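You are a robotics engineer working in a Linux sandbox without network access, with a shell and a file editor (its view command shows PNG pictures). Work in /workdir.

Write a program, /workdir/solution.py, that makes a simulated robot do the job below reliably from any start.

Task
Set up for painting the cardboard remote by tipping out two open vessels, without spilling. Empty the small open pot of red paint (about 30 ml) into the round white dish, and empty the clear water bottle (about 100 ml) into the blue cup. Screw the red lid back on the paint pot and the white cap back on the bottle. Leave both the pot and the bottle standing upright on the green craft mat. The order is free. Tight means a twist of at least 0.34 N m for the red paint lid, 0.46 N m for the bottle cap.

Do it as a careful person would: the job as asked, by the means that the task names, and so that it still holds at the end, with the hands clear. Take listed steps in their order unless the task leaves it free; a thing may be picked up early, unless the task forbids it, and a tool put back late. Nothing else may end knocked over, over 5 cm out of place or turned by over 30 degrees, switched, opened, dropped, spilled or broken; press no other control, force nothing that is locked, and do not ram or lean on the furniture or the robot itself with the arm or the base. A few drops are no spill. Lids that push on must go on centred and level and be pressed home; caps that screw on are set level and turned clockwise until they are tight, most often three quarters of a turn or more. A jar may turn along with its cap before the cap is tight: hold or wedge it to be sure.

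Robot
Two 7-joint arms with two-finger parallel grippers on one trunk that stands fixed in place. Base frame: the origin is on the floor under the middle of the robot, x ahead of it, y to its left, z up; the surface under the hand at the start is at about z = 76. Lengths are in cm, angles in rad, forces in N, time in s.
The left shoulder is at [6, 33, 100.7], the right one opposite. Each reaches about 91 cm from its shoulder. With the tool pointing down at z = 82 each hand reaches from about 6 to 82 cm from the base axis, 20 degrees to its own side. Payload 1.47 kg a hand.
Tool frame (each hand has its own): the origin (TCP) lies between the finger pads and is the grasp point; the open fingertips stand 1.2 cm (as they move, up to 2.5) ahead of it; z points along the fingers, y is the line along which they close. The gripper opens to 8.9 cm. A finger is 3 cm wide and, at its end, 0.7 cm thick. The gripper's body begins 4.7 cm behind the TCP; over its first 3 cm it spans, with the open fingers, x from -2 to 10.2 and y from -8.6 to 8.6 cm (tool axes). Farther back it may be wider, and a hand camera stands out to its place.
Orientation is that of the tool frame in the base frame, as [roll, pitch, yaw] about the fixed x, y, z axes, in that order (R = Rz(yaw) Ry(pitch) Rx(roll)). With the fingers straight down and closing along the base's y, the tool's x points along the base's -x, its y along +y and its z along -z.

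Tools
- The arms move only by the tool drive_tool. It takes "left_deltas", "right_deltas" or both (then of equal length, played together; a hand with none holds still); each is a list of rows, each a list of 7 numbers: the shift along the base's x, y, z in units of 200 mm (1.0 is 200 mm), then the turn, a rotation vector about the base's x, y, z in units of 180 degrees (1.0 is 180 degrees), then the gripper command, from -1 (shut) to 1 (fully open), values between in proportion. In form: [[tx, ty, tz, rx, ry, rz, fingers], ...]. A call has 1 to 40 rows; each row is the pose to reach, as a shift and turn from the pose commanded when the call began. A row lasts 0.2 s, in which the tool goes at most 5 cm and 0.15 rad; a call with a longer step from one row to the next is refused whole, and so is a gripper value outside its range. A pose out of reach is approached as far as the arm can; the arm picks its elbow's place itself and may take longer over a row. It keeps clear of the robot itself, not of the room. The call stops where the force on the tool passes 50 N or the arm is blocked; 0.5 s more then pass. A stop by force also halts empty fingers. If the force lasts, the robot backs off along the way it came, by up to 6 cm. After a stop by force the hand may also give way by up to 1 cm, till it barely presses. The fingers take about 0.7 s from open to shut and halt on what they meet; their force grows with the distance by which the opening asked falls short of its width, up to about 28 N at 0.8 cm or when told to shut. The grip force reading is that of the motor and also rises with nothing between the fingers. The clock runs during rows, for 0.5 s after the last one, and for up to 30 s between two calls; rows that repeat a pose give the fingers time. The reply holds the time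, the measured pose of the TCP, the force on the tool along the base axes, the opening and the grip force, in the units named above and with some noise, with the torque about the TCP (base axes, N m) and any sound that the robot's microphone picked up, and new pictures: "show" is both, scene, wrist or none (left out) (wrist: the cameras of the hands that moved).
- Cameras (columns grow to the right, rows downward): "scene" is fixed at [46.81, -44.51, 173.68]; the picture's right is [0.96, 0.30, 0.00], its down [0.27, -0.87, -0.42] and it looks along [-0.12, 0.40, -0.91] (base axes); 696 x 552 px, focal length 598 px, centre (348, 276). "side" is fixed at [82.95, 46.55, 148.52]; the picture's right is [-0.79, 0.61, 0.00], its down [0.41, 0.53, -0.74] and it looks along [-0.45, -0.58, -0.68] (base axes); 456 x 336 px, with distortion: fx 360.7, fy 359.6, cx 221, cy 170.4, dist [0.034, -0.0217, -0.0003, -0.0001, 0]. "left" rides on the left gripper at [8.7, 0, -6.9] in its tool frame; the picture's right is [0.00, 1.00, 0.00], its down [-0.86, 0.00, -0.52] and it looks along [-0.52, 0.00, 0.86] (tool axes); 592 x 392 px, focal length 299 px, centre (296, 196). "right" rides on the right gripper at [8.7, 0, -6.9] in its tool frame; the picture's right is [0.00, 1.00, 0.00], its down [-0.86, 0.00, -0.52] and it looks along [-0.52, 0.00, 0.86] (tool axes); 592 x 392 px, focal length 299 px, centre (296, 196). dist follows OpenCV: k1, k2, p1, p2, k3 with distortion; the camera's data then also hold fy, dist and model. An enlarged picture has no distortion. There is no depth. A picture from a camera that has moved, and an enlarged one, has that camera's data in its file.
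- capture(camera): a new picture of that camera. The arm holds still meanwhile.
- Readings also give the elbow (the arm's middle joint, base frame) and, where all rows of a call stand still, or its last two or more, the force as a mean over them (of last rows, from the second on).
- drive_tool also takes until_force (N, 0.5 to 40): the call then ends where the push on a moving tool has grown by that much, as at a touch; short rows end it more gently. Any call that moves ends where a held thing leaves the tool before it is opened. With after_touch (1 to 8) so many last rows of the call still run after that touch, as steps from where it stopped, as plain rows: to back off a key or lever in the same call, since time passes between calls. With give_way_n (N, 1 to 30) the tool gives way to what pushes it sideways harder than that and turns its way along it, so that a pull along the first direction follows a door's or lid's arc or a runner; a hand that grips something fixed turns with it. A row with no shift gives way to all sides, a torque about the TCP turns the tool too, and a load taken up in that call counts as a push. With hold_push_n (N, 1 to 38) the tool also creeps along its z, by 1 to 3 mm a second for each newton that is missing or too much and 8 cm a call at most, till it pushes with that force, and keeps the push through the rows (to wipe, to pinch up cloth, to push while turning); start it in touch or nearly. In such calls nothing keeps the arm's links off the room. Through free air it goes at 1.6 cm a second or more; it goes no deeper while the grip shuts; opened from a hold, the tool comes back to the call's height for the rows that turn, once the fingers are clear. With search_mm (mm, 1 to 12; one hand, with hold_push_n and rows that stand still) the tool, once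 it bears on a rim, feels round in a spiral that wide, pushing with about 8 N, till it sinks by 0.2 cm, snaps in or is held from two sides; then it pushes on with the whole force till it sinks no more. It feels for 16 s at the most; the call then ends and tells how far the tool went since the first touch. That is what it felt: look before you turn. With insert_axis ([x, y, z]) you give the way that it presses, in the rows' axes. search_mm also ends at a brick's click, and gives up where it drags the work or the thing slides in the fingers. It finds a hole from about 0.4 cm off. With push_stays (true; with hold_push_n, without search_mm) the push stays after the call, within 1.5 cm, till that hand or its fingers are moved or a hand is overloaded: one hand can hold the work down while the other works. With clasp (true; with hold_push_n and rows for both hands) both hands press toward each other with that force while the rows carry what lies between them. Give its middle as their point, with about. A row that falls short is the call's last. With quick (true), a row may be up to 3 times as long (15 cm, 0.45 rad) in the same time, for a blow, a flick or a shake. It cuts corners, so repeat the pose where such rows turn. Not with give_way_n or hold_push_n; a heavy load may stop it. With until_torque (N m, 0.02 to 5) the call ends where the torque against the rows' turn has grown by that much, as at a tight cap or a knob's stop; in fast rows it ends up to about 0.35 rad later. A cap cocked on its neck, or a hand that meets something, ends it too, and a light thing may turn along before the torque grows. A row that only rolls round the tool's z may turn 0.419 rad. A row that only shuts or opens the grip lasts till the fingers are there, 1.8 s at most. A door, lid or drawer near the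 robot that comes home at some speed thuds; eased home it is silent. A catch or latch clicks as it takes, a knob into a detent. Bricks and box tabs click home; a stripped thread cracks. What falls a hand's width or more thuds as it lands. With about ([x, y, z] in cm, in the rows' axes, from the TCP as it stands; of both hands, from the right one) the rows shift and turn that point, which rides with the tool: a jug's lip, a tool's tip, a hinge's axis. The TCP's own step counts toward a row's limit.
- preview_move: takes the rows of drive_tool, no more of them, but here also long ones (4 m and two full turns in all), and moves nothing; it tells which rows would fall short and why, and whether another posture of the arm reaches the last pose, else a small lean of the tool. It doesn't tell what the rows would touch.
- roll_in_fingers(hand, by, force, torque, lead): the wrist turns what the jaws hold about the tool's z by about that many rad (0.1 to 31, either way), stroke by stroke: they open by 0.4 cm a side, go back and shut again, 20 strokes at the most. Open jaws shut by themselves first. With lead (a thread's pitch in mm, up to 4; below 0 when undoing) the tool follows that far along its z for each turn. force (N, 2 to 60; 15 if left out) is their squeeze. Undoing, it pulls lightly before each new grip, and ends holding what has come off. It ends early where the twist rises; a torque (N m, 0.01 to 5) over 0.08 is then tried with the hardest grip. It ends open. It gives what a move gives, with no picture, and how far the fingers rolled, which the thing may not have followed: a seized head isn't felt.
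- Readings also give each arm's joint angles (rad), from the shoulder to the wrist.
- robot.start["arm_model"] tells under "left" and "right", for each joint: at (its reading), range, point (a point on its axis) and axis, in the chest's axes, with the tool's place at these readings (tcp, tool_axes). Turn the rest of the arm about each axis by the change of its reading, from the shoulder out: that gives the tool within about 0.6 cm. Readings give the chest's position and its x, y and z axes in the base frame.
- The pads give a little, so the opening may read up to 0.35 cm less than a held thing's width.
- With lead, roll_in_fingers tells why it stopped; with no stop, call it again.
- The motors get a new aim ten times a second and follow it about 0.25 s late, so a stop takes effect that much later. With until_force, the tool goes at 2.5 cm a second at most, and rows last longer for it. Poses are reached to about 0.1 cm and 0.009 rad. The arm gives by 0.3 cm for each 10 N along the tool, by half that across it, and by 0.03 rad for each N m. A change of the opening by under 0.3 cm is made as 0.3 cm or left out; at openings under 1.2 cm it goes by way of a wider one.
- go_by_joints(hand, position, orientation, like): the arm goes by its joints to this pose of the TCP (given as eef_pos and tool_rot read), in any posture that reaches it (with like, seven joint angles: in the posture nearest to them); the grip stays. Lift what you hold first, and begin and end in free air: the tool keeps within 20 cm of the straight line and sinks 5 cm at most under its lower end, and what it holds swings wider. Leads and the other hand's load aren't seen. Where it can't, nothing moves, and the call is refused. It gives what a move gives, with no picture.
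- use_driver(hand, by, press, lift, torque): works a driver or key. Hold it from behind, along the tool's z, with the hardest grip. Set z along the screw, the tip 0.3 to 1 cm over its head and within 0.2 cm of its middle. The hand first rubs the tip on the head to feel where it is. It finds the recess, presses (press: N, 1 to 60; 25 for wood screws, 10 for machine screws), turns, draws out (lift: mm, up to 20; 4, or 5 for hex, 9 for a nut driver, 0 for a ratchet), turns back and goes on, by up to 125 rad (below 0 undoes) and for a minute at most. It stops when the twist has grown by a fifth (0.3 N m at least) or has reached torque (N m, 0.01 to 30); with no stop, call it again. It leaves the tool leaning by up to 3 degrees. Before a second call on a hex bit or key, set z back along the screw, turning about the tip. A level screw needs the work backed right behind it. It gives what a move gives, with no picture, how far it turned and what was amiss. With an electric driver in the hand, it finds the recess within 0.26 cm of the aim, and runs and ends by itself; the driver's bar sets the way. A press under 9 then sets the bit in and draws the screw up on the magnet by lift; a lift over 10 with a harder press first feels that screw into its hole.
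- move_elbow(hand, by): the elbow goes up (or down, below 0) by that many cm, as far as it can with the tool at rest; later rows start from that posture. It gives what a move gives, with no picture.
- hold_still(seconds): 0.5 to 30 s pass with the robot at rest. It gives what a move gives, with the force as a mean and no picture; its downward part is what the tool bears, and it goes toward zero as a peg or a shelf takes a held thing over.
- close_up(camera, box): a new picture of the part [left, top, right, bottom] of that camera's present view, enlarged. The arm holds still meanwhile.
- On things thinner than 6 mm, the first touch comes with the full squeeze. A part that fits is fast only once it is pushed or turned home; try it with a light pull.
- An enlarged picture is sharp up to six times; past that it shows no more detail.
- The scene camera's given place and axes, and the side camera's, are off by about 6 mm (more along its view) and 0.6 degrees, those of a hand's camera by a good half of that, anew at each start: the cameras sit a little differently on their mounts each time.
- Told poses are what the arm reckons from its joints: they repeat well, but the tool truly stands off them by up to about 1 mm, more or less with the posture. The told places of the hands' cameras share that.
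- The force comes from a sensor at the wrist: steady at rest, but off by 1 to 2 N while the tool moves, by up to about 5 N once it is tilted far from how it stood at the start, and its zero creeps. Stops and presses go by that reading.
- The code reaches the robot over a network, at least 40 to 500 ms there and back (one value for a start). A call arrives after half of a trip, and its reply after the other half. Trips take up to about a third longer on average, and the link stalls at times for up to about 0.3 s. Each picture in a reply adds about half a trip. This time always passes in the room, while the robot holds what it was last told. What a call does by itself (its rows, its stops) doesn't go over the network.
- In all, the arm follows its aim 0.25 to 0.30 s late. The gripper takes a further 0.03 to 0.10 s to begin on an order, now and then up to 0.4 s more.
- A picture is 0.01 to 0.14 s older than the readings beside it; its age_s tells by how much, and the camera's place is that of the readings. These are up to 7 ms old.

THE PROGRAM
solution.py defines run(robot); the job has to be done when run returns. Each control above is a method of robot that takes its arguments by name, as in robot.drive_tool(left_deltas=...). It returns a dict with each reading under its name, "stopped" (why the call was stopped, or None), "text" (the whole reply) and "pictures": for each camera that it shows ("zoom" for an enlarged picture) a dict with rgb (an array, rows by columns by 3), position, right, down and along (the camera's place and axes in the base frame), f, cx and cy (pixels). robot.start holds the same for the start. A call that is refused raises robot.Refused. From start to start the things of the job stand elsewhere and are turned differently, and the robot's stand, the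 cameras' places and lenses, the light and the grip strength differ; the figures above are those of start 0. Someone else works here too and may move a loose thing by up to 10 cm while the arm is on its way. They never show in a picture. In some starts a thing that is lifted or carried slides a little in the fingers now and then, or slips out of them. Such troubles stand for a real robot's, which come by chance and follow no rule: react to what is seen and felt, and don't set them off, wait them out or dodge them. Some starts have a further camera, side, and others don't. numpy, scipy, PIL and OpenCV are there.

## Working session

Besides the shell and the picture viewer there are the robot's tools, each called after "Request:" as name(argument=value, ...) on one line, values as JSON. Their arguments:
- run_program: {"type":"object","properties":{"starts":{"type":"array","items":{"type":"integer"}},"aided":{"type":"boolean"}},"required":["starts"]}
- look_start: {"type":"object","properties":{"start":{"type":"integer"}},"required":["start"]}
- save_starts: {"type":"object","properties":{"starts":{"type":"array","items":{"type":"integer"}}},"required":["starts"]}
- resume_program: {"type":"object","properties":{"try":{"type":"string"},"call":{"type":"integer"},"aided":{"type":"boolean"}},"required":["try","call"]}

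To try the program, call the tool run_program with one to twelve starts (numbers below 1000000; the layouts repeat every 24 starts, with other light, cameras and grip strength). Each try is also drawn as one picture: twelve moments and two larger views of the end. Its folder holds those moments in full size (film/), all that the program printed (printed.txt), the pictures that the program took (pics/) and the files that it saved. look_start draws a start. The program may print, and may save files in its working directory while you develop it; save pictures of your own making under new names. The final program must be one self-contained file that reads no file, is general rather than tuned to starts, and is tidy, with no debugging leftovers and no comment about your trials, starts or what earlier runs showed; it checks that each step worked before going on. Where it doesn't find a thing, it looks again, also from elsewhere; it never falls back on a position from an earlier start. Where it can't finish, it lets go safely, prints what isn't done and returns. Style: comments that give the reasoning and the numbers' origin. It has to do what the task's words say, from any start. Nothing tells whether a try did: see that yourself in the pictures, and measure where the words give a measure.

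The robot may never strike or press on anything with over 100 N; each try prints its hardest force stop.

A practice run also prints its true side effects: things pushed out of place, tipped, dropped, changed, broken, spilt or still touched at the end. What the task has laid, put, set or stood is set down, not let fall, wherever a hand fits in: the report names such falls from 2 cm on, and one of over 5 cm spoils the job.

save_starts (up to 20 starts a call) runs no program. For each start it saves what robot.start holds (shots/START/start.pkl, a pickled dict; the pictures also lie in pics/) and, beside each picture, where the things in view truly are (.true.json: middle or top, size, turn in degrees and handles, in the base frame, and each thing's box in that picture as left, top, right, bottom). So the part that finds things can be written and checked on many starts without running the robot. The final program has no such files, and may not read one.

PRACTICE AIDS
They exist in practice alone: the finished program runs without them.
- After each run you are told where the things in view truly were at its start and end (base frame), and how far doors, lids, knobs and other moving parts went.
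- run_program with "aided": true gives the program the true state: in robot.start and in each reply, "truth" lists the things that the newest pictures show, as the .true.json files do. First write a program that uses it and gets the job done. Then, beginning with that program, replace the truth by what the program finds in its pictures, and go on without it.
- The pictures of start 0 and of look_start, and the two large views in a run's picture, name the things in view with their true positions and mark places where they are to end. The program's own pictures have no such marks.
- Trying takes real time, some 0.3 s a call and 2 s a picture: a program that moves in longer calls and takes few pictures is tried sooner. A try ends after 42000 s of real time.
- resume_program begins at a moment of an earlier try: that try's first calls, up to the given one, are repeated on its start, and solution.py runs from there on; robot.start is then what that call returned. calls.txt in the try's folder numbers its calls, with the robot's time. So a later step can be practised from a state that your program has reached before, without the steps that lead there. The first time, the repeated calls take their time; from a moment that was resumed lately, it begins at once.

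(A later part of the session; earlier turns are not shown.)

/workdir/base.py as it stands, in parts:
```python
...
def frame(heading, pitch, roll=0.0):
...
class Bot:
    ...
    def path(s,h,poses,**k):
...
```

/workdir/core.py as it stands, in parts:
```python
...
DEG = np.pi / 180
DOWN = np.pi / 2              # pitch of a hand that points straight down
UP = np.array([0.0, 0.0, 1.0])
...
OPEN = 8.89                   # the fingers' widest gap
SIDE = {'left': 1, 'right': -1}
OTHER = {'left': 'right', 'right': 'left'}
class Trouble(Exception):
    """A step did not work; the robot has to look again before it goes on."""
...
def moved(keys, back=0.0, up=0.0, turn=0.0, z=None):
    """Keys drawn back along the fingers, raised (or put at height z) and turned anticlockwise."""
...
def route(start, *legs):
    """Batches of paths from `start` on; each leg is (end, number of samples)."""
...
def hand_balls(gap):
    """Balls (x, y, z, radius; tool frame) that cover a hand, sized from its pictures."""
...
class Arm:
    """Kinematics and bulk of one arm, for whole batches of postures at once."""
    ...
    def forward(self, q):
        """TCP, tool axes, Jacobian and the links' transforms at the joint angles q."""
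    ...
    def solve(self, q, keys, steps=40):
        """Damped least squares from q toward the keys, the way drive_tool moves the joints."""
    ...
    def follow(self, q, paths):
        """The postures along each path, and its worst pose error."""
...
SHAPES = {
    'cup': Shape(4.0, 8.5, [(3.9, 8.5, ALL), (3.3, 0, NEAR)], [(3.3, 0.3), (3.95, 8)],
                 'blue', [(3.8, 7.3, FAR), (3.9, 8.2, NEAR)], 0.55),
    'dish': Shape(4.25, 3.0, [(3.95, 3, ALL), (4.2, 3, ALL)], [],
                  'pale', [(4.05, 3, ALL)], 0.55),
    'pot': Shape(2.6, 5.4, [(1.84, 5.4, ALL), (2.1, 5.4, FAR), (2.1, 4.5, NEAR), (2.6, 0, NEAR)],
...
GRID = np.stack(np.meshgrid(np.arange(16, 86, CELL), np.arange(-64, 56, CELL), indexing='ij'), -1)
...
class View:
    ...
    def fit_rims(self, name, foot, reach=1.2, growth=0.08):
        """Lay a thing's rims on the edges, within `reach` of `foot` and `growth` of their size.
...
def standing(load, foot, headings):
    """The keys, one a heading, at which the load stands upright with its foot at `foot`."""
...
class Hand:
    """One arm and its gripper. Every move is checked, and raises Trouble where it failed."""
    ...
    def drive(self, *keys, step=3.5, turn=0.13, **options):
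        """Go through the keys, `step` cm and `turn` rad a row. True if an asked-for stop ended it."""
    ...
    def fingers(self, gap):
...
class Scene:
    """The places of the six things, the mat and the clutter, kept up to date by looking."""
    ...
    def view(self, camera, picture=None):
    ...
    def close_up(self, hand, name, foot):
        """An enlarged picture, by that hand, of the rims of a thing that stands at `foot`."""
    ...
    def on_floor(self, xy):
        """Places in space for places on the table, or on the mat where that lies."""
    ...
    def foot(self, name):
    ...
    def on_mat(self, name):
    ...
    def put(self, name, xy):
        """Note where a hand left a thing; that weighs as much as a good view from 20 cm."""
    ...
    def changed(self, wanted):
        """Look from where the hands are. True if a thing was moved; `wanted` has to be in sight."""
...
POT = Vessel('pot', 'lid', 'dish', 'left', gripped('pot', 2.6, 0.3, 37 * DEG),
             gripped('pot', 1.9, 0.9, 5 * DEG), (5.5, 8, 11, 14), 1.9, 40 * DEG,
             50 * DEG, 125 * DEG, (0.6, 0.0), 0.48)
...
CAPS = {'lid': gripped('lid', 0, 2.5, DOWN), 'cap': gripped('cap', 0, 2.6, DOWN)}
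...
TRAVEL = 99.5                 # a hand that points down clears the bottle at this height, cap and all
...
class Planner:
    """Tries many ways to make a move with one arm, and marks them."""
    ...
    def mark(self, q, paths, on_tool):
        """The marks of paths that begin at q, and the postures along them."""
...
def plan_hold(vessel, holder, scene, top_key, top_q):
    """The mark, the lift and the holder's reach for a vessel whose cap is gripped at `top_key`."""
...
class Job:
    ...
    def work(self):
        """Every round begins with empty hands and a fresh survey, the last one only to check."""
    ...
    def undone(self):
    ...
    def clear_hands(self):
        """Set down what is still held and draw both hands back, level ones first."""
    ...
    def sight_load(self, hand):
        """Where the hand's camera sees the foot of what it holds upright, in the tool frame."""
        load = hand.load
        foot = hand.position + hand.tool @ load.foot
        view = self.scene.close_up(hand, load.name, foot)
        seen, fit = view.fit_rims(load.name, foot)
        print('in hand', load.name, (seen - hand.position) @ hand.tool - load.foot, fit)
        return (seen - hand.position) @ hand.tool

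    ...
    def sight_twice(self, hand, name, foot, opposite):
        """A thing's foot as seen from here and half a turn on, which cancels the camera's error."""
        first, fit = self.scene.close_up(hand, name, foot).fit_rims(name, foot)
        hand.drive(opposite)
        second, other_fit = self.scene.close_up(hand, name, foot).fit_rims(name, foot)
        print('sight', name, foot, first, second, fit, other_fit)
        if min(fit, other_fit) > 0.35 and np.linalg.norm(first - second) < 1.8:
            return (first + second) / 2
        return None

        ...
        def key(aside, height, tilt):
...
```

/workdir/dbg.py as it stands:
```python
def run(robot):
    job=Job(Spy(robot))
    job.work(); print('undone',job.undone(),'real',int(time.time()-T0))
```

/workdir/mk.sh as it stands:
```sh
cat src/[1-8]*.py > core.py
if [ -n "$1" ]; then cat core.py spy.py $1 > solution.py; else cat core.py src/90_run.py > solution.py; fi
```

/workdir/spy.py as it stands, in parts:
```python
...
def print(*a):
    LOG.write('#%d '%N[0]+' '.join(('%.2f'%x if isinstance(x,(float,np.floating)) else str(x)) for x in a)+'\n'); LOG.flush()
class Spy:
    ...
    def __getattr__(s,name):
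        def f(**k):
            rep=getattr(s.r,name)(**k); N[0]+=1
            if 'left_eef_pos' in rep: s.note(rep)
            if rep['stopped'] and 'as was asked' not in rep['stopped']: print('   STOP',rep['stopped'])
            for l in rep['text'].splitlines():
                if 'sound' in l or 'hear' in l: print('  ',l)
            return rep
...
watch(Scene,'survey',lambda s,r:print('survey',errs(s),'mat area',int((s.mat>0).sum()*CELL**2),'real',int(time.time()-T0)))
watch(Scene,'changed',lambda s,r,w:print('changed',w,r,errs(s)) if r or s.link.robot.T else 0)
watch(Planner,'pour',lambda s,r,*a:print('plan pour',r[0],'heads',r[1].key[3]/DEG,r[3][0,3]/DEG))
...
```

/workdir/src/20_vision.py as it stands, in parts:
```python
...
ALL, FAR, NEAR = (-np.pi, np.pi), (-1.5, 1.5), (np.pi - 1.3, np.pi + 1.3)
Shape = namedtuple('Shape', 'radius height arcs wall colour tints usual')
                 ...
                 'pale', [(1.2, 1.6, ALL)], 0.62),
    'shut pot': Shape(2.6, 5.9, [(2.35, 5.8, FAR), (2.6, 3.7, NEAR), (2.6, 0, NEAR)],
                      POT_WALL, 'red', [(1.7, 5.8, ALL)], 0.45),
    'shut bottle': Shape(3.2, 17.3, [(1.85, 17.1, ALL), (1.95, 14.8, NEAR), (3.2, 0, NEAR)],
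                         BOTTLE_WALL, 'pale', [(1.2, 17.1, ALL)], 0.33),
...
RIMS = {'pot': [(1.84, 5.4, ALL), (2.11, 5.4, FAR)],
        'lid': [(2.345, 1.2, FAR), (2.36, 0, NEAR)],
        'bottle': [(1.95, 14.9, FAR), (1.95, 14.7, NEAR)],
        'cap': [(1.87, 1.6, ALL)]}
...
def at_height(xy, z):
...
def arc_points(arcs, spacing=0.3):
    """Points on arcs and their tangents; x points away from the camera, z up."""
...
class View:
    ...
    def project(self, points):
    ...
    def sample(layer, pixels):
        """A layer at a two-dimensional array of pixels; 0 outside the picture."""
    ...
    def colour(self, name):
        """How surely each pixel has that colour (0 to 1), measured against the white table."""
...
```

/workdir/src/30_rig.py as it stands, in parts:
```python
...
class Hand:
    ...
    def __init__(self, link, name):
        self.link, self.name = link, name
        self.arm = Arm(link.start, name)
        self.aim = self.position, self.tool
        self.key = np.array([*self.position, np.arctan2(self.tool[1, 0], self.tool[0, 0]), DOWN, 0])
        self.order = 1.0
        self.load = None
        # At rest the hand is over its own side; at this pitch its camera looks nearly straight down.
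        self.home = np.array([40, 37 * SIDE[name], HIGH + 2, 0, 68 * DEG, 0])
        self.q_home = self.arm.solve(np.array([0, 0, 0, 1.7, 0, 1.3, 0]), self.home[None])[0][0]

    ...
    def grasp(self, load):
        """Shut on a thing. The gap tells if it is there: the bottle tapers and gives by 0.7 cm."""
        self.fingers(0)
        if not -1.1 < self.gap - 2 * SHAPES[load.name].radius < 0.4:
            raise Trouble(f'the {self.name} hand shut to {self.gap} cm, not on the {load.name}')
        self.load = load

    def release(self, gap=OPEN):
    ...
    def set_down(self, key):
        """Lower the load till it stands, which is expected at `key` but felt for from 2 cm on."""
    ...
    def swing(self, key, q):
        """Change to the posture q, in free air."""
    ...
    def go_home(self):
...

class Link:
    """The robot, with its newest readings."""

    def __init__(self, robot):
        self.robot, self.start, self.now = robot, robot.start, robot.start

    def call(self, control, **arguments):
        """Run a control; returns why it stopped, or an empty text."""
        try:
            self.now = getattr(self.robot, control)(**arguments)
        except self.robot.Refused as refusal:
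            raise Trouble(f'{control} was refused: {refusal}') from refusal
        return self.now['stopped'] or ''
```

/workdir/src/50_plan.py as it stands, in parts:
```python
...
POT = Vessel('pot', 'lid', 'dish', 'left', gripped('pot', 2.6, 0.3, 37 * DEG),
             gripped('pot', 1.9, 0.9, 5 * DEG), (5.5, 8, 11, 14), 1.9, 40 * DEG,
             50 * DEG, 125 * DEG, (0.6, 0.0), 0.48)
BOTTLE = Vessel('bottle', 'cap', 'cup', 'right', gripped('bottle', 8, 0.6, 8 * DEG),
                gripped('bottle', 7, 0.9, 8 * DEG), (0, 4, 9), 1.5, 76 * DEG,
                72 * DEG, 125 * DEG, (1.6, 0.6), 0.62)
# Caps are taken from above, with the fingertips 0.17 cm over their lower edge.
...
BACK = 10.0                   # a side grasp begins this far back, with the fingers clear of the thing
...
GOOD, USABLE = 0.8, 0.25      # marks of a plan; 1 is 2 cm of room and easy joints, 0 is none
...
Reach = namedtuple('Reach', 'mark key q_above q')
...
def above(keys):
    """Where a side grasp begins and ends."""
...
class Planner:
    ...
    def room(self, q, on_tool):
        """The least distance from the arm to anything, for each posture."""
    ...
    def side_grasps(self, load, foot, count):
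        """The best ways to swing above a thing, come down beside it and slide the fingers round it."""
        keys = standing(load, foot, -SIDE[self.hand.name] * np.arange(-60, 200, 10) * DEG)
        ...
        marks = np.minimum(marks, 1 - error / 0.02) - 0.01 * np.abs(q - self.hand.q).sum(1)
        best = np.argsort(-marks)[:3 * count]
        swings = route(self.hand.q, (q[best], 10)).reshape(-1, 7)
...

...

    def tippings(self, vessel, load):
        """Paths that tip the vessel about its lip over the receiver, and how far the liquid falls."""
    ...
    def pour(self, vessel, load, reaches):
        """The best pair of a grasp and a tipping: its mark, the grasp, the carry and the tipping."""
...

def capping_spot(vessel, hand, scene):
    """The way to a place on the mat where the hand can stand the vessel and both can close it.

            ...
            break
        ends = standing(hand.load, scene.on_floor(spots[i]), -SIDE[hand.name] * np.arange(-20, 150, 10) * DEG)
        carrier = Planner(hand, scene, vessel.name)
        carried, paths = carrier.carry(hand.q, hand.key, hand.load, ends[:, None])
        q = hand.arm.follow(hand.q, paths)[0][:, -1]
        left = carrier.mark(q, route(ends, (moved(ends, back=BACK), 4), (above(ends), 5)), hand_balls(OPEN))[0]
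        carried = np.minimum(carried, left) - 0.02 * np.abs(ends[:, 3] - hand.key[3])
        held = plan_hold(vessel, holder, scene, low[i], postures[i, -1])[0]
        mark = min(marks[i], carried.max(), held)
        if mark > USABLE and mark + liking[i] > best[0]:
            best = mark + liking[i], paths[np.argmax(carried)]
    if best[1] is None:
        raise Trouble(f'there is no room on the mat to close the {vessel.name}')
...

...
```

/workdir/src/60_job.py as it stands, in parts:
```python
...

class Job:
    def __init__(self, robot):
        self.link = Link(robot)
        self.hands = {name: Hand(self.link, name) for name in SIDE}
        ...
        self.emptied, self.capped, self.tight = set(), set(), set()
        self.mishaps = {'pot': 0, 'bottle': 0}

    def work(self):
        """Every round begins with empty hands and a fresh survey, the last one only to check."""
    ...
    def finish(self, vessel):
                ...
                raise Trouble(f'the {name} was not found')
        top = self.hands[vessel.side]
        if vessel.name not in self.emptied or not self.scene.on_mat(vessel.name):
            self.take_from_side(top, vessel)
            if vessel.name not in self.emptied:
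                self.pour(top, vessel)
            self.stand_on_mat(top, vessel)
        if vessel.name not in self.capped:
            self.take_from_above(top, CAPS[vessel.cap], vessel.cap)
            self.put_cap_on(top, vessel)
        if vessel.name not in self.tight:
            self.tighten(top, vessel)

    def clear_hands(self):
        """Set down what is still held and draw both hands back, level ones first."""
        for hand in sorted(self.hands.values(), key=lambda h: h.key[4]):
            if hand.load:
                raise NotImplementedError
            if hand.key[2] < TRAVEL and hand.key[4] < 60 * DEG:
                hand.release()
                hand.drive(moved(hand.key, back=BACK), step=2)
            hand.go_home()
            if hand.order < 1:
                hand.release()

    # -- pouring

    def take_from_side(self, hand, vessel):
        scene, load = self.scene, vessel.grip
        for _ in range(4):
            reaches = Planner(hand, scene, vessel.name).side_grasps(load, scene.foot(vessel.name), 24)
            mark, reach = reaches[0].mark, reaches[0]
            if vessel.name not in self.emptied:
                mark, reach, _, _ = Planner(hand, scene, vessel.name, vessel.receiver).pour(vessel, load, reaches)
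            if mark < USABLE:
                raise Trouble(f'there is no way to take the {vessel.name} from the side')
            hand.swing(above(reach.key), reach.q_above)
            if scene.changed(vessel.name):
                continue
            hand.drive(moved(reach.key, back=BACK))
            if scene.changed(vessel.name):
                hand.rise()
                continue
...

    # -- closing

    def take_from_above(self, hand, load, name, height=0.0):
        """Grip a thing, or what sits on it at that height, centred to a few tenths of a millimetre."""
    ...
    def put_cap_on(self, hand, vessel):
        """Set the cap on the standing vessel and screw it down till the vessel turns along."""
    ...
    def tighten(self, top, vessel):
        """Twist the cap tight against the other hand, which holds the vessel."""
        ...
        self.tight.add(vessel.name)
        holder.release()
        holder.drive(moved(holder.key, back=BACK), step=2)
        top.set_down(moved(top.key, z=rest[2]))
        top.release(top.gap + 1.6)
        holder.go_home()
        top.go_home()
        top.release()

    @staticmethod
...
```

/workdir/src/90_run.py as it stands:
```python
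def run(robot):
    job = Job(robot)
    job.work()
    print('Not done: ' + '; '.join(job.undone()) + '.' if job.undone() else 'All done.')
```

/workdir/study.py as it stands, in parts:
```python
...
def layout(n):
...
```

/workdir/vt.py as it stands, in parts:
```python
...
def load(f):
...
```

```bash
cd /workdir
python - <<'E'
s=open('src/60_job.py').read()
s=s.replace("seen, fit = view.fit_rims(load.name, foot)","seen, size, fit = view.fit_rims(load.name, foot)").replace("- load.foot, fit)","- load.foot, size, fit)")
s=s.replace("first, fit = self","first, _, fit = self").replace("second, other_fit = self","second, _, other_fit = self")
open('src/60_job.py','w').write(s)
E
sed -n '/def layout/,/^def /p' study.py | head -20
cat > fake.py <<'E'
import core; from core import *
import pickle,sys,time,json
np.set_printoptions(precision=2,suppress=True,linewidth=220)
LAY=json.load(open('layouts.json'))
class Fake:
    class Refused(Exception): pass
    def __init__(s,n):
        s.start=pickle.load(open(f'shots/{n}/start.pkl','rb')); s.now=dict(s.start); s.A={h:Arm(s.start,h) for h in SIDE}; s.t=0
        for h in SIDE: s.set(h,np.array(s.start[h+'_joint angles']))
        s.start=dict(s.now)
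    def set(s,h,q):
        p,R,_,_=s.A[h].forward(q[None]); s.now.update({h+'_joint angles':q,h+'_eef_pos':p[0],h+'_tool_rot':Rotation.from_matrix(R[0]).as_euler('xyz'),'stopped':None})
    def ik(s,h,q,p,R,n):
        A=s.A[h]
        for _ in range(n):
            pp,RR,J,_=A.forward(q[None]); J=J[0]; e=np.r_[(p-pp[0])/20,Rotation.from_matrix(R@RR[0].T).as_rotvec()]
            if np.linalg.norm(e)<1e-4: break
            q=np.clip(q+J.T@np.linalg.solve(J@J.T+1e-3*np.eye(6),e),A.low,A.high)
        return q
    def drive_tool(s,**k):
        h='left' if 'left_deltas' in k else 'right'; rows=np.array(k[h+'_deltas']); q=s.now[h+'_joint angles']; p,R,_,_=s.A[h].forward(q[None])
        d=np.diff(np.vstack([np.zeros(7),rows]),axis=0)
        if np.linalg.norm(d[:,:3],axis=1).max()>.25: raise s.Refused('step')
        stop=k.get('until_force')==4
        for r in rows[:-4] if stop else rows: q=s.ik(h,q,p[0]+r[:3]*20,Rotation.from_rotvec(r[3:6]*np.pi).as_matrix()@R[0],6)
        s.set(h,q); s.t+=.2*len(rows)+.7; s.now['stopped']='as was asked' if stop else None
        if rows[-1,6]>-1: s.now[h+'_finger_gap']=(rows[-1,6]+1)/2*OPEN
        return dict(s.now)
    def go_by_joints(s,hand,position,orientation,like):
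        s.set(hand,s.ik(hand,np.array(like),np.array(position),Rotation.from_euler('xyz',orientation).as_matrix(),20)); s.t+=3; return dict(s.now)
    def hold_still(s,seconds): s.t+=seconds; return dict(s.now)
def setup(n,rng=None):
    W={k:np.array(v) for k,v in LAY[str(n)].items()}; out=[]
    if rng is not None:
        names=['pot','bottle','cup','dish','lid','cap']; k=rng.choice(names)
        for _ in range(100):
            a=rng.uniform(0,6.3); p=W[k]+rng.uniform(5,10)*np.array([np.cos(a),np.sin(a)])
            if p[0]>min(W[o][0] for o in names)-2 and all(np.linalg.norm(p-W[o])>SHAPES[o].radius+SHAPES[k].radius+2.5 for o in names if o!=k) and not(p[0]>W['mat'][0]-14): W[k]=p; out.append('%s->%s'%(k,p.round())); break
    def init(s,link,hands):
        s.link,s.hands=link,hands; s.shapes={k:SHAPES[k] for k in list(SHAPES)[:6]}; s.places={k:W[k] for k in s.shapes}; s.weights={}
        d=np.abs(GRID-W['mat']); s.mat=np.maximum(0,np.minimum(11-d[...,0],15-d[...,1]))
        box=lambda c,h:np.linalg.norm(np.maximum(np.abs(GRID-W['mat']-c)-h,0),axis=-1)
        s.clutter=np.minimum(box([-1.6,23.6],[8.5,6]),box([-5,-45],[5,8]))
    Scene.__init__=init; Scene.survey=lambda s:None; Scene.changed=lambda s,w:False; Scene.view=lambda s,c:None
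    def grasp(s,load): s.fingers(0); s.link.now[s.name+'_finger_gap']=s.link.robot.now[s.name+'_finger_gap']=2*SHAPES[load.name].radius; s.load=load
    Hand.grasp=grasp; tw=[0]
    def feel(s,times=1): tw[0]+=.3; return np.array([[0,0,tw[0]],[0,0,tw[0]]])
    Hand.feel=feel; Job.sight_load=lambda s,h,*a:None; Job.sight_twice=lambda s,h,name,foot,opp:(h.drive(opp),foot)[1]
    core.print=lambda *a:out.append('!!'+a[0][14:]) if a[0].startswith('Looking') else None
    return out
ORIG={}
def spy(out):
    def w(obj,name,f):
        o=ORIG.setdefault(name,getattr(obj,name))
        def g(*a,**k): r=o(*a,**k); x=f(r,*a); x and out.append(x); return r
        setattr(obj,name,g)
    w(Planner,'pour',lambda r,s,v,l,re:'%s %s %.2f h%d/%d'%(v.name,s.hand.name[0],r[0],r[1].key[3]/DEG,r[3][0,3]/DEG) if len(re)>1 else 'z%.0f'%r[2][4,2])
    w(Planner,'top_grasp',lambda r,*a:'top %.2f'%r[0] if r[0]<.7 else 0)
    w(core,'plan_hold',lambda r,v,h,sc,*a:'hold %.2f l%s |'%(r[0],r[1]) if v.cap not in sc.shapes else 0)
if __name__=='__main__':
    for n in map(int,sys.argv[1:]):
        out=setup(n%24,np.random.default_rng(n) if n>=24 else None); spy(out); t=time.time(); r=Fake(n%24); job=Job(r)
        try: job.work()
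        except NotImplementedError: out.append('HELD')
        print(n,'OK' if not job.undone() else 'FAIL',' '.join(out)[:230],'%.0fs/%.0f'%(time.time()-t,r.t),flush=True)
E
python - <<'E'
import json,study
json.dump({n:{k:[float(x) for x in v[:2]] for k,v in study.layout(n).items()} for n in range(24)},open('layouts.json','w'))
E
cat > par.sh <<'E'
export OMP_NUM_THREADS=1 OPENBLAS_NUM_THREADS=1; sh mk.sh; f=$1; shift
echo "$@" | tr ' ' '\n' | xargs -P2 -n3 python $f | sort -n
E
sh par.sh fake.py $(seq 0 23)
```

```text
def layout(n):
    T=truth(n); L=T['red paint lid']; T0=truth(0); a=np.radians(L['yaw']-T0['red paint lid']['yaw']); W={}
    for k,nm in NAMES.items():
        if nm in T: W[k]=np.array(T[nm]['centre'][:2])
        else:
            d=np.array(T0[nm]['centre'][:2])-T0['red paint lid']['centre'][:2]
            W[k]=np.array(L['centre'][:2])+[np.cos(a)*d[0]-np.sin(a)*d[1],np.sin(a)*d[0]+np.cos(a)*d[1]]
    return W
if __name__=='__main__':
  name=sys.argv[1]; hand={'bottle':'right','pot':'left'}[name]; rec={'bottle':'cup','pot':'dish'}[name]; sg=1 if hand=='right' else -1
  for n in range(24):
    t0=time.time()
    st=pickle.load(open(f'shots/{n}/start.pkl','rb')); arm=Arm(st,hand); W=layout(n); v=VESSEL[name]
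    if name=='pot': W['bottle']=W['mat']+[-4,-9]
    things=[cyl(k,W[k]) for k in SIZE if k!=name]; foot,a=held(v)
    heads=sg*np.radians(np.arange(-40,200,10)); 
    g=stand_keys(W[name],TABLE,heads,v['pitch'],foot)
    pre=g.copy(); pre[:,:3]-=frames(g)[:,:,2]*9; hov=pre.copy(); hov[:,2]=104
    best=[]
    seeds=np.array([[j1,0,j3,1.8,j5,1.2,-1] for j1 in (-.6,.4) for j3 in (0,-.8) for j5 in (-2,0,1,2)])
0 OK pot l 0.94 h20/20 z84 hold 0.34 l14 | bottle r 0.94 h80/85 z92 hold 0.87 l4 | 9s/317
1 OK pot l 0.94 h-100/-100 z84 hold 0.90 l5.5 | bottle r 0.94 h100/100 z92 hold 0.69 l0 | 6s/319
2 OK pot l 0.94 h-100/-100 z84 hold 0.83 l11 | bottle r 0.94 h80/85 z92 hold 0.93 l0 | 6s/313
3 OK pot l 0.94 h-59/-70 z84 hold 0.50 l14 | bottle r 0.94 h90/100 z92 hold 0.86 l0 | 18s/309
4 OK pot l 0.93 h-59/-85 z84 hold 0.94 l5.5 | bottle r 0.79 h70/100 z104 hold 0.94 l0 | 4s/315
5 OK pot l 0.94 h-70/-70 z84 hold 0.79 l5.5 | bottle r 0.93 h80/85 z92 hold 0.86 l4 | 6s/315
6 FAIL pot l 0.91 h50/20 z84 hold 0.93 l5.5 | bottle r -0.11 h119/160 !! there is no way to take the bottle from the side. bottle r -0.11 h119/160 !! there is no way to take the bottle from the side. bottle r -0.11 h119/160 !! there is n 12s/171
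7 OK pot l 0.94 h-80/-85 z84 hold 0.93 l5.5 | bottle r 0.93 h59/85 z92 hold 0.87 l4 | 11s/313
8 OK pot l 0.94 h20/20 z84 hold 0.94 l5.5 | bottle r 0.90 h80/160 z92 hold 0.93 l0 | 9s/315
9 OK pot l 0.94 h-100/-100 z84 hold 0.88 l8 | bottle r 0.94 h100/100 z92 hold 0.87 l0 | 14s/307
10 OK pot l 0.82 h-59/-40 z86 hold 0.93 l5.5 | bottle r 0.94 h100/100 z92 hold 0.77 l9 | 9s/315
11 OK pot l 0.94 h-80/-85 z84 hold 0.94 l5.5 | bottle r 0.89 h59/160 z92 hold 0.78 l9 | 14s/317
12 OK pot l 0.39 h-130/-130 z84 hold 0.94 l5.5 | bottle r 0.94 h110/115 z92 hold 0.93 l0 | 6s/312
13 OK pot l 0.94 h-100/-100 z84 hold 0.94 l5.5 | bottle r 0.93 h140/145 z92 hold 0.85 l0 | 10s/311
14 OK pot l 0.90 h-70/-100 z84 hold 0.94 l5.5 | bottle r 0.91 h70/130 z92 hold 0.87 l4 | 13s/316
15 OK pot l 0.94 h-90/-100 z84 hold 0.89 l8 | bottle r 0.93 h70/100 z92 hold 0.87 l0 | 6s/311
16 OK pot l 0.94 h-80/-85 z84 hold 0.82 l5.5 | bottle r 0.93 h100/100 z92 hold 0.84 l4 | 16s/316
17 OK pot l 0.93 h-50/-70 z84 hold 0.80 l5.5 | bottle r 0.94 h90/85 z92 hold 0.86 l4 | 6s/310
18 OK pot l 0.88 h-59/-145 z84 hold 0.93 l5.5 | bottle r 0.93 h100/100 z92 hold 0.85 l4 | 11s/320
19 OK pot l 0.94 h-90/-85 z84 hold 0.88 l5.5 | bottle r 0.93 h110/115 z92 hold 0.87 l4 | 10s/313
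20 FAIL pot l -0.13 h-59/-70 !! there is no way to take the pot from the side. pot l -0.13 h-59/-70 !! there is no way to take the pot from the side. bottle r 0.62 h90/160 z92 hold 0.95 l0 | pot l -0.13 h-59/-70 !! there is no way to take 15s/150
21 OK pot l 0.94 h10/5 z84 hold 0.87 l5.5 | bottle r 0.93 h70/100 z92 hold 0.73 l0 | 4s/314
22 OK pot l 0.94 h-80/-85 z84 hold 0.94 l5.5 | bottle r 0.92 h59/115 z92 hold 0.87 l4 | 12s/314
23 OK pot l 0.94 h-100/-85 z84 hold 0.94 l5.5 | bottle r 0.28 h170/160 z92 hold 0.87 l4 | 12s/311
```

```bash
cd /workdir && cat > t_hold.py <<'E'
from fake import *
for n in map(int,sys.argv[1:]):
    out=setup(n); r=Fake(n); job=Job(r); job.clear_hands(); sc=job.scene; print(n,{k:np.round(v).tolist() for k,v in LAY[str(n)].items()})
    top,holder=job.hands['left'],job.hands['right']; m=np.array(LAY[str(n)]['mat'])
    for dx in (-6.5,-2):
      s=''
      for dy in (10.5,6,2,-3,-10):
        low=standing(CAPS['lid'],at_height(m+[dx,dy],80.4),np.zeros(1))
        mk,ps=Planner(top,sc,'pot').mark(top.q_home,route(top.home,(moved(low,z=TRAVEL),8),(low,4)),hand_balls(6))
        s+=' | %d,%d top %.2f '%(dx,dy,mk[0])
        for l in (4.8,8,11):
            h=plan_hold(POT._replace(lifts=(l,)),holder,sc,low[0],ps[0,-1]); s+='%.1f@%d '%(h[0],h[2].key[3]/DEG) if h[2] else 'x '
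      print(n,s)
E
sh par.sh t_hold.py 0 3 20 6
```

```text
0  | -2,10 top 1.00 0.1@20 0.1@10 0.9@70  | -2,6 top 0.86 0.8@90 0.1@-10 0.9@70  | -2,2 top 0.35 0.8@90 0.1@-10 0.9@70  | -2,-3 top -6.70 0.8@90 0.9@80 0.9@70  | -2,-10 top -11.49 x x x 
0  | -6,10 top 1.00 0.1@20 0.1@0 0.4@10  | -6,6 top 1.00 0.7@100 0.1@-10 0.4@10  | -6,2 top 1.00 -0.1@-20 -0.4@-20 0.4@10  | -6,-3 top 0.88 0.3@110 0.8@110 0.2@-10  | -6,-10 top -9.90 0.8@100 0.9@80 0.9@80 
0 {'pot': [53.0, 16.0], 'lid': [38.0, 19.0], 'dish': [36.0, -11.0], 'bottle': [36.0, -37.0], 'cap': [60.0, -22.0], 'cup': [52.0, -6.0], 'mat': [70.0, 3.0]}
3  | -2,10 top 1.00 0.3@29 0.1@0 0.5@10  | -2,6 top 1.00 0.1@20 0.1@0 0.4@10  | -2,2 top 1.00 0.0@10 0.1@0 0.4@0  | -2,-3 top 1.00 -0.1@-20 0.1@0 0.7@0  | -2,-10 top 0.55 -0.1@-20 0.1@-10 0.6@-10 
3  | -6,10 top 1.00 0.3@29 0.1@0 0.4@20  | -6,6 top 1.00 0.2@20 0.1@0 0.4@10  | -6,2 top 1.00 0.0@10 0.1@-10 0.3@0  | -6,-3 top 1.00 -0.0@-20 0.1@-10 0.3@0  | -6,-10 top 1.00 -0.1@-29 -0.0@-20 0.1@-10 
3 {'pot': [40.0, 41.0], 'lid': [34.0, 26.0], 'dish': [42.0, 28.0], 'bottle': [52.0, -19.0], 'cap': [61.0, -12.0], 'cup': [39.0, -8.0], 'mat': [66.0, 8.0]}
6  | -2,10 top 1.00 0.8@80 0.9@70 0.4@10  | -2,6 top 1.00 0.8@70 0.9@70 0.9@70  | -2,2 top 1.00 0.8@100 0.9@110 0.4@0  | -2,-3 top 0.87 0.8@100 0.1@-10 0.3@-10  | -2,-10 top -5.67 0.8@100 0.9@110 x 
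6  | -6,10 top 1.00 0.8@80 0.9@70 0.4@10  | -6,6 top 1.00 0.8@70 0.9@70 0.3@0  | -6,2 top 1.00 0.8@100 0.3@0 0.4@0  | -6,-3 top 1.00 0.8@110 0.2@-10 0.5@0  | -6,-10 top 0.66 0.8@110 0.1@-20 0.2@-20 
6 {'pot': [30.0, 6.0], 'lid': [31.0, 16.0], 'dish': [41.0, 7.0], 'bottle': [40.0, -39.0], 'cap': [50.0, -26.0], 'cup': [26.0, -20.0], 'mat': [62.0, -2.0]}
20  | -2,10 top 1.00 0.8@119 0.2@10 0.6@20  | -2,6 top 1.00 0.8@119 0.3@10 0.7@20  | -2,2 top 1.00 0.8@110 0.4@10 0.5@10  | -2,-3 top 1.00 0.8@110 -0.6@-29 0.4@0  | -2,-10 top 1.00 0.8@119 0.9@119 0.9@119 
20  | -6,10 top 1.00 0.8@130 0.4@20 0.9@29  | -6,6 top 1.00 0.8@130 0.5@20 0.8@10  | -6,2 top 1.00 0.8@119 0.9@119 0.8@10  | -6,-3 top 1.00 0.8@130 0.2@-10 0.8@0  | -6,-10 top 0.62 -0.3@-40 -0.7@-40 -0.6@-40 
20 {'pot': [45.0, 26.0], 'lid': [29.0, 17.0], 'dish': [26.0, -4.0], 'bottle': [41.0, -15.0], 'cap': [52.0, -23.0], 'cup': [28.0, -18.0], 'mat': [53.0, 3.0]}
```

```bash
cd /workdir && sed -i 's/best = np.argsort(-marks)\[:3 \* count\]/best = np.argsort(-marks)[:120]/; s/(5.5, 8, 11, 14), 1.9/(4.8, 8, 11, 14), 1.9/' src/50_plan.py && sh par.sh fake.py 0 2 3 9 15 20 && cat > t_pour.py <<'E'
from fake import *
n=int(sys.argv[1]); out=setup(n); r=Fake(n); job=Job(r); job.clear_hands(); sc=job.scene
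for v in (POT,BOTTLE):
  for h in job.hands.values():
    re=Planner(h,sc,v.name).side_grasps(v.grip,sc.foot(v.name),24); P=Planner(h,sc,v.name,v.receiver); m=P.pour(v,v.grip,re)
    print(n,v.name,h.name,'grasp %.2f'%re[0].mark,sorted({int(x.key[3]/DEG) for x in re}),'pour %.2f'%m[0],m[3][0,3]/DEG)
if n==20:
  P=Planner(job.hands['left'],sc,'pot','dish','cup','lid','bottle')
  for be in (20,30,40,50):
    print(n,be,[(t,round(P.tippings(POT._replace(spout=be*DEG,tilt=t*DEG),POT.grip)[1].min(),1)) for t in (125,132,140,150)])
  print(n,[(t,round(P.tippings(BOTTLE._replace(tilt=t*DEG),BOTTLE.grip)[1].min(),1)) for t in (125,132,140,150)])
E
python t_pour.py 20; python t_pour.py 6
```

```text
0 OK pot l 0.94 h20/20 z84 hold 0.72 l8 | bottle r 0.94 h80/85 z92 hold 0.86 l4 | 9s/318
2 OK pot l 0.94 h-100/-100 z84 hold 0.86 l8 | bottle r 0.94 h80/85 z92 hold 0.78 l0 | 10s/313
3 OK pot l 0.94 h-59/-70 z84 hold 0.80 l11 | bottle r 0.94 h90/100 z92 hold 0.93 l0 | 13s/310
9 OK pot l 0.94 h-100/-100 z84 hold 0.75 l4.8 | bottle r 0.94 h100/100 z92 hold 0.87 l4 | 12s/311
15 OK pot l 0.94 h-90/-100 z84 hold 0.73 l4.8 | bottle r 0.93 h70/100 z92 hold 0.87 l0 | 7s/313
20 FAIL pot l -0.13 h-59/-70 !! there is no way to take the pot from the side. pot l -0.13 h-59/-70 !! there is no way to take the pot from the side. bottle r 0.62 h90/160 z92 hold 0.95 l0 | pot l -0.13 h-59/-70 !! there is no way to take 16s/150
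20 pot left grasp -0.13 [-59, -50, -40, 20, 29, 40] pour -0.13 -70.0
20 pot right grasp -0.14 [29, 40, 50, 59] pour -0.15 10.0
20 bottle left grasp 0.95 [-119, -110, -100, -90] pour 0.94 -100.0
20 bottle right grasp 0.66 [90, 119, 130] pour 0.62 160.0
20 20 [(125, np.float64(4.5)), (132, np.float64(4.8)), (140, np.float64(5.3)), (150, np.float64(8.3))]
20 30 [(125, np.float64(4.5)), (132, np.float64(4.8)), (140, np.float64(5.3)), (150, np.float64(8.4))]
20 40 [(125, np.float64(4.5)), (132, np.float64(4.8)), (140, np.float64(5.5)), (150, np.float64(8.5))]
20 50 [(125, np.float64(4.7)), (132, np.float64(4.9)), (140, np.float64(6.3)), (150, np.float64(9.7))]
20 [(125, np.float64(2.3)), (132, np.float64(2.6)), (140, np.float64(2.2)), (150, np.float64(2.4))]
6 pot left grasp 0.93 [-130, -90, 50, 59] pour 0.91 20.0
6 pot right grasp 0.69 [90, 100] pour 0.63 85.0
6 bottle left grasp 0.93 [-110, -100, -90] pour 0.93 -100.0
6 bottle right grasp 0.96 [40, 50, 59, 70, 80, 110, 119] pour -0.11 160.0
```

```bash
cd /workdir && python - <<'E'
s=open('fake.py').read()
s=s.replace("np.abs(GRID-W['mat']-c)","np.abs(GRID-LAY[str(n)]['lid']-[32.1,-15.9]-c)").replace("Job.sight_load=lambda s,h,*a:None;","Job.sight_load=lambda s,h,*a:np.zeros(3); Job.drained=lambda *a:True;")
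open('fake.py','w').write(s)
s=open('src/50_plan.py').read()
s=s.replace("50 * DEG, 125 * DEG","50 * DEG, 140 * DEG").replace("72 * DEG, 125 * DEG","72 * DEG, 135 * DEG")
s=s.replace('''def capping_spot(''','''def plan_take(vessel, hand, scene, full):
    """The mark and the reach for taking a vessel; a full one so that it can be tipped out."""
    reaches = Planner(hand, scene, vessel.name).side_grasps(vessel.grip, scene.foot(vessel.name), 24)
    if not full:
        return reaches[0].mark, reaches[0]
    return Planner(hand, scene, vessel.name, vessel.receiver).pour(vessel, vessel.grip, reaches)[:2]


def capping_spot(''')
s=s.replace('''        ends = standing(hand.load, scene.on_floor(spots[i]), -SIDE[hand.name] * np.arange(-20, 150, 10) * DEG)
        carrier = Planner(hand, scene, vessel.name)
        carried, paths = carrier.carry(hand.q, hand.key, hand.load, ends[:, None])
        q = hand.arm.follow(hand.q, paths)[0][:, -1]
        left = carrier.mark(q, route(ends, (moved(ends, back=BACK), 4), (above(ends), 5)), hand_balls(OPEN))[0]
        carried = np.minimum(carried, left) - 0.02 * np.abs(ends[:, 3] - hand.key[3])
        held = plan_hold(vessel, holder, scene, low[i], postures[i, -1])[0]
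        mark = min(marks[i], carried.max(), held)
        if mark > USABLE and mark + liking[i] > best[0]:
            best = mark + liking[i], paths[np.argmax(carried)]
''','''        carried, path = Planner(hand, scene).delivery(scene.on_floor(spots[i]))
        mark = min(marks[i], carried, plan_hold(vessel, holder, scene, low[i], postures[i, -1])[0])
        if mark > 0 and mark + liking[i] > best[0]:
            best = mark + liking[i], path
''')
s=s.replace('''    def tippings(self''','''    def delivery(self, foot):
        """The mark and the path to stand the hand's load at `foot`, so that the hand gets out again."""
        hand = self.hand
        ends = standing(hand.load, foot, hand.key[3] + np.arange(-130, 131, 10) * DEG)
        marks, paths = self.carry(hand.q, hand.key, hand.load, ends[:, None])
        if hand.load.pitch < DOWN:
            q = self.arm.follow(hand.q, paths)[0][:, -1]
            way_out = route(ends, (moved(ends, back=BACK), 4), (above(ends), 5))
            marks = np.minimum(marks, self.mark(q, way_out, hand_balls(OPEN))[0])
        best = np.argmax(marks - 0.02 * np.abs(ends[:, 3] - hand.key[3]))
        return marks[best], paths[best]

    def tippings(self''')
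open('src/50_plan.py','w').write(s)

s=open('src/60_job.py').read()
a=s.index("        top = self.hands[vessel.side]\n        if vessel.name not in self.emptied or"); b=s.index("    # -- closing")
s=s[:a]+'''        if vessel.name not in self.emptied or not self.scene.on_mat(vessel.name):
            hand = self.take_from_side(vessel)
            if vessel.name not in self.emptied:
                self.pour(hand, vessel)
            self.follow_slide(hand)
            self.deliver(hand, capping_spot(vessel, hand, self.scene))
        top = self.hands[vessel.side]
        if vessel.name not in self.capped:
            self.take_from_above(top, CAPS[vessel.cap], vessel.cap)
            self.put_cap_on(top, vessel)
        if vessel.name not in self.tight:
            if not top.load:
                self.take_from_above(top, CAPS[vessel.cap], vessel.name, cap_height(vessel))
            self.tighten(top, vessel)

    def clear_hands(self):
        """Put back what is still held and draw both hands back, level ones first."""
        for hand in sorted(self.hands.values(), key=lambda h: h.key[4]):
            load = hand.load
            if load and load.name not in self.scene.shapes:      # a cap, with its vessel on it
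                vessel = POT if load.name == POT.cap else BOTTLE
                foot = self.scene.foot(vessel.name)[2] + cap_height(vessel)
                hand.set_down(moved(hand.key, z=foot + load.foot[2]))
            elif load and not self.hands[OTHER[hand.name]].load:
                if abs(hand.key[5]) > 0.1:
                    hand.drive(moved(hand.key, up=5), np.array([*moved(hand.key, up=5)[:4], load.pitch, 0]))
                self.deliver(hand, Planner(hand, self.scene).delivery(self.scene.foot(load.name))[1])
            hand.withdraw()

    def deliver(self, hand, path):
        hand.drive(*path[:10], step=2.5, turn=0.1)
        hand.set_down(path[-1])
        self.scene.put(hand.load.name, hand.position + hand.tool @ hand.load.foot)
        hand.withdraw()

    def sight_load(self, hand):
        """The middle of the rim of what the hand holds upright, in the tool frame."""
        name, foot = hand.load.name, hand.position + hand.tool @ hand.load.foot
        view = self.scene.close_up(hand, name, foot)
        foot, size, fit = view.fit_rims(name, foot, 1.6, 0.25)
        rim = view.eye + (foot + RIMS[name][0][1] * UP - view.eye) / size
        print('in hand', name, (rim - hand.position) @ hand.tool, size, fit)
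        return (rim - hand.position) @ hand.tool if fit > 0.5 else self.rim

    def follow_slide(self, hand):
        """Bring a held vessel's place in the hand up to date. True if it has slid."""
        rim = self.sight_load(hand)
        if rim is None or self.rim is None or np.linalg.norm(rim - self.rim) < 99:
            return False
        hand.load = hand.load._replace(foot=hand.load.foot + (rim - self.rim) * [1, 0, 1])
        self.rim = rim
        return True

    # -- pouring

    def take_from_side(self, vessel):
        """Take a vessel with its own hand, or with the other where that has clearly more room."""
        scene, full = self.scene, vessel.name not in self.emptied
        own, other = self.hands[vessel.side], self.hands[OTHER[vessel.side]]
        for _ in range(4):
            hand, (mark, reach) = own, plan_take(vessel, own, scene, full)
            if mark < GOOD - 0.2:
                rival = plan_take(vessel, other, scene, full)
                if rival[0] > mark + 0.15:
                    hand, (mark, reach) = other, rival
            if mark < USABLE:
                raise Trouble(f'there is no way to take the {vessel.name} from the side')
            hand.swing(above(reach.key), reach.q_above)
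            if not scene.changed(vessel.name):
                hand.drive(moved(reach.key, back=BACK))
                if not scene.changed(vessel.name):
                    key = standing(vessel.grip, scene.foot(vessel.name), reach.key[3])
                    hand.drive(moved(key, back=BACK - 2), key, step=1.5)
                    hand.grasp(vessel.grip)
                    self.rim = None
                    self.rim = self.sight_load(hand)
                    return hand
            hand.go_home()
        raise Trouble(f'the {vessel.name} does not stay in place')

    def pour(self, hand, vessel):
        for _ in range(5):
            here = Reach(1, hand.key, hand.q, hand.q)
            planner = Planner(hand, self.scene, vessel.receiver)
            mark, _, carry, tipping = planner.pour(vessel, hand.load, [here])
            if mark < 0:
                raise Trouble(f'there is no way to tip the {vessel.name} over the {vessel.receiver}')
            hand.drive(*carry, step=2, turn=0.08)
            if not (self.follow_slide(hand) | self.scene.changed(vessel.receiver)):
                break
        else:
            raise Trouble(f'the {vessel.name} and the {vessel.receiver} do not stay in place')
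        before = hand.feel(2)[0][2]
        dry = int(len(tipping) * vessel.flows / vessel.tilt)
        for _ in range(2):
            hand.drive(*tipping[:dry], step=1.5, turn=0.1)
            hand.drive(*tipping[dry:], step=1, turn=0.025)       # 7 degrees a second: a thin stream
            self.link.call('hold_still', seconds=4)
            self.scene.view(hand.name)
            hand.drive(*tipping[::-1], step=2)
            if self.drained(hand, hand.feel(2)[0][2] - before):
                break
        else:
            print(f'The {vessel.name} was tipped twice, but it is not certain that it is empty.')
        self.emptied.add(vessel.name)

    def drained(self, hand, lighter):
        """100 ml of water weigh 1 N. The paint is too light to feel, but the camera sees into the pot."""
        print('lighter', lighter)
        if hand.load.name == 'bottle':
            return lighter > 0.5
        foot = hand.position + hand.tool @ hand.load.foot
        view = self.scene.close_up(hand, 'pot', foot)
        inside = foot + arc_points([(radius, 2, ALL) for radius in (0.6, 1.2, 1.8)])[None, :, :3]
        print('red', view.sample(view.colour('red'), view.project(inside)).mean())
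        return view.sample(view.colour('red'), view.project(inside)).mean() < 0.4

'''+s[b:]
s=s.replace('''        holder.release()
        holder.drive(moved(holder.key, back=BACK), step=2)
        top.set_down(moved(top.key, z=rest[2]))
        top.release(top.gap + 1.6)
        holder.go_home()
        top.go_home()
        top.release()
''','''        holder.let_go()
        top.set_down(moved(top.key, z=rest[2]))
        holder.go_home()
        top.withdraw()
''')
s=s.replace('''        self.mishaps = {'pot': 0, 'bottle': 0}
''','''        self.mishaps = {'pot': 0, 'bottle': 0}
        self.rim = None                      # where the hand's camera last saw the rim of its load
''')
s=s.replace('''

class Job:''','''

def cap_height(vessel):
    """The height of the lower edge of a cap that is screwed on."""
    return SHAPES['shut ' + vessel.name].height - SHAPES[vessel.cap].height


class Job:''')
open('src/60_job.py','w').write(s)
s=open('src/20_vision.py').read()
s=s.replace("Shape(2.6, 5.9, [(2.35, 5.8, FAR)","Shape(2.6, 5.8, [(2.35, 5.8, FAR)").replace("Shape(3.2, 17.3,","Shape(3.2, 17.15,")
open('src/20_vision.py','w').write(s)
s=open('src/30_rig.py').read()
s=s.replace('''

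class Link:''','''
    def let_go(self):
        """Open the fingers; a level hand then draws back from between the things."""
        if self.key[4] > 60 * DEG:
            self.release(self.gap + 1.6)
        else:
            self.release()
            if self.around:
                self.drive(moved(self.key, back=BACK, up=0.2), step=2)
        self.around = False

    def withdraw(self):
        if self.around:
            self.let_go()
        self.go_home()
        if self.order < 1:
            self.release()


class Link:''')
s=s.replace('''            self.release()
            if self.around:
                self.drive(moved(self.key, back=BACK, up=0.2), step=2)
''','''            self.release()
            self.drive(moved(self.key, back=BACK, up=0.2), step=2)
''')
s=s.replace('''        self.load = None
        # At rest''','''        self.load = None
        self.around = False                  # whether a thing may be between the fingers
        # At rest''').replace('''        self.fingers(0)
''','''        self.around = True
        self.fingers(0)
''')
open('src/30_rig.py','w').write(s)
s=open('spy.py').read()
s=s.replace("            rep=getattr(s.r,name)(**k); N[0]+=1","            t=time.time(); rep=getattr(s.r,name)(**k); N[0]+=1; TM[name]=TM.get(name,0)+time.time()-t").replace("N=[0];","N=[0]; TM={};").replace("'#%d '%N[0]","'#%d %ds '%(N[0],time.time()-T0)").replace("if r or s.link.robot.T else 0","if r else 0")
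open('spy.py','w').write(s)
open('dbg.py','w').write('''def run(robot):
    job=Job(Spy(robot))
    job.work(); print('undone',job.undone(),{k:int(v) for k,v in TM.items()},'cpu',int(time.process_time()))
''')
E
sh par.sh fake.py 6 12 20 23 $(seq 24 71) | awk '$1<24 || /FAIL|!!| 0\.[0-4]/'; sh mk.sh dbg.py
```

```text
6 OK pot l 0.91 h50/20 z84 hold 0.84 l4.8 | bottle r -0.07 h119/160 bottle l 0.93 h-100/-100 z92 hold 0.86 l0 | 8s/311
12 OK pot l 0.39 h-130/-130 pot r 0.94 h119/130 z84 hold 0.84 l4.8 | bottle r 0.94 h110/115 z92 hold 0.86 l0 | 24s/315
20 OK pot l 0.29 h29/20 pot r -0.13 h29/100 z84 hold 0.83 l4.8 | bottle r 0.92 h119/160 z92 hold 0.94 l0 | 14s/318
23 OK pot l 0.88 h-100/-85 z84 hold 0.78 l4.8 | bottle r 0.28 h170/160 bottle l 0.94 h-130/-130 z92 hold 0.75 l0 | 15s/313
36 OK cup->[37.  2.] pot l 0.39 h-130/-130 pot r 0.84 h119/115 z84 hold 0.84 l4.8 | bottle r 0.94 h100/100 z92 hold 0.85 l0 | 23s/315
44 OK lid->[29. 24.] pot l 0.29 h29/20 pot r -0.13 h29/100 z84 top 0.52 hold 0.83 l4.8 | bottle r 0.92 h119/160 z92 hold 0.94 l0 | 14s/318
47 OK pot->[37. 31.] pot l 0.94 h-70/-70 z84 hold 0.78 l4.8 | bottle r 0.28 h170/160 bottle l 0.94 h-130/-130 z92 hold 0.75 l0 | 15s/312
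60 OK bottle->[ 42. -15.] pot l 0.39 h-130/-130 pot r 0.94 h119/130 z84 hold 0.83 l4.8 | bottle r 0.94 h100/115 z92 hold 0.86 l0 | 24s/313
68 OK cup->[ 33. -25.] pot l 0.29 h29/20 pot r -0.14 h29/100 z84 hold 0.83 l4.8 | bottle r 0.52 h130/130 bottle l 0.94 h-90/-100 z92 hold 0.94 l0 | 16s/316
71 OK cap->[ 46. -24.] pot l 0.88 h-100/-85 z84 hold 0.78 l4.8 | bottle r 0.28 h170/160 bottle l 0.94 h-130/-130 z92 hold 0.75 l0 | 15s/315
```

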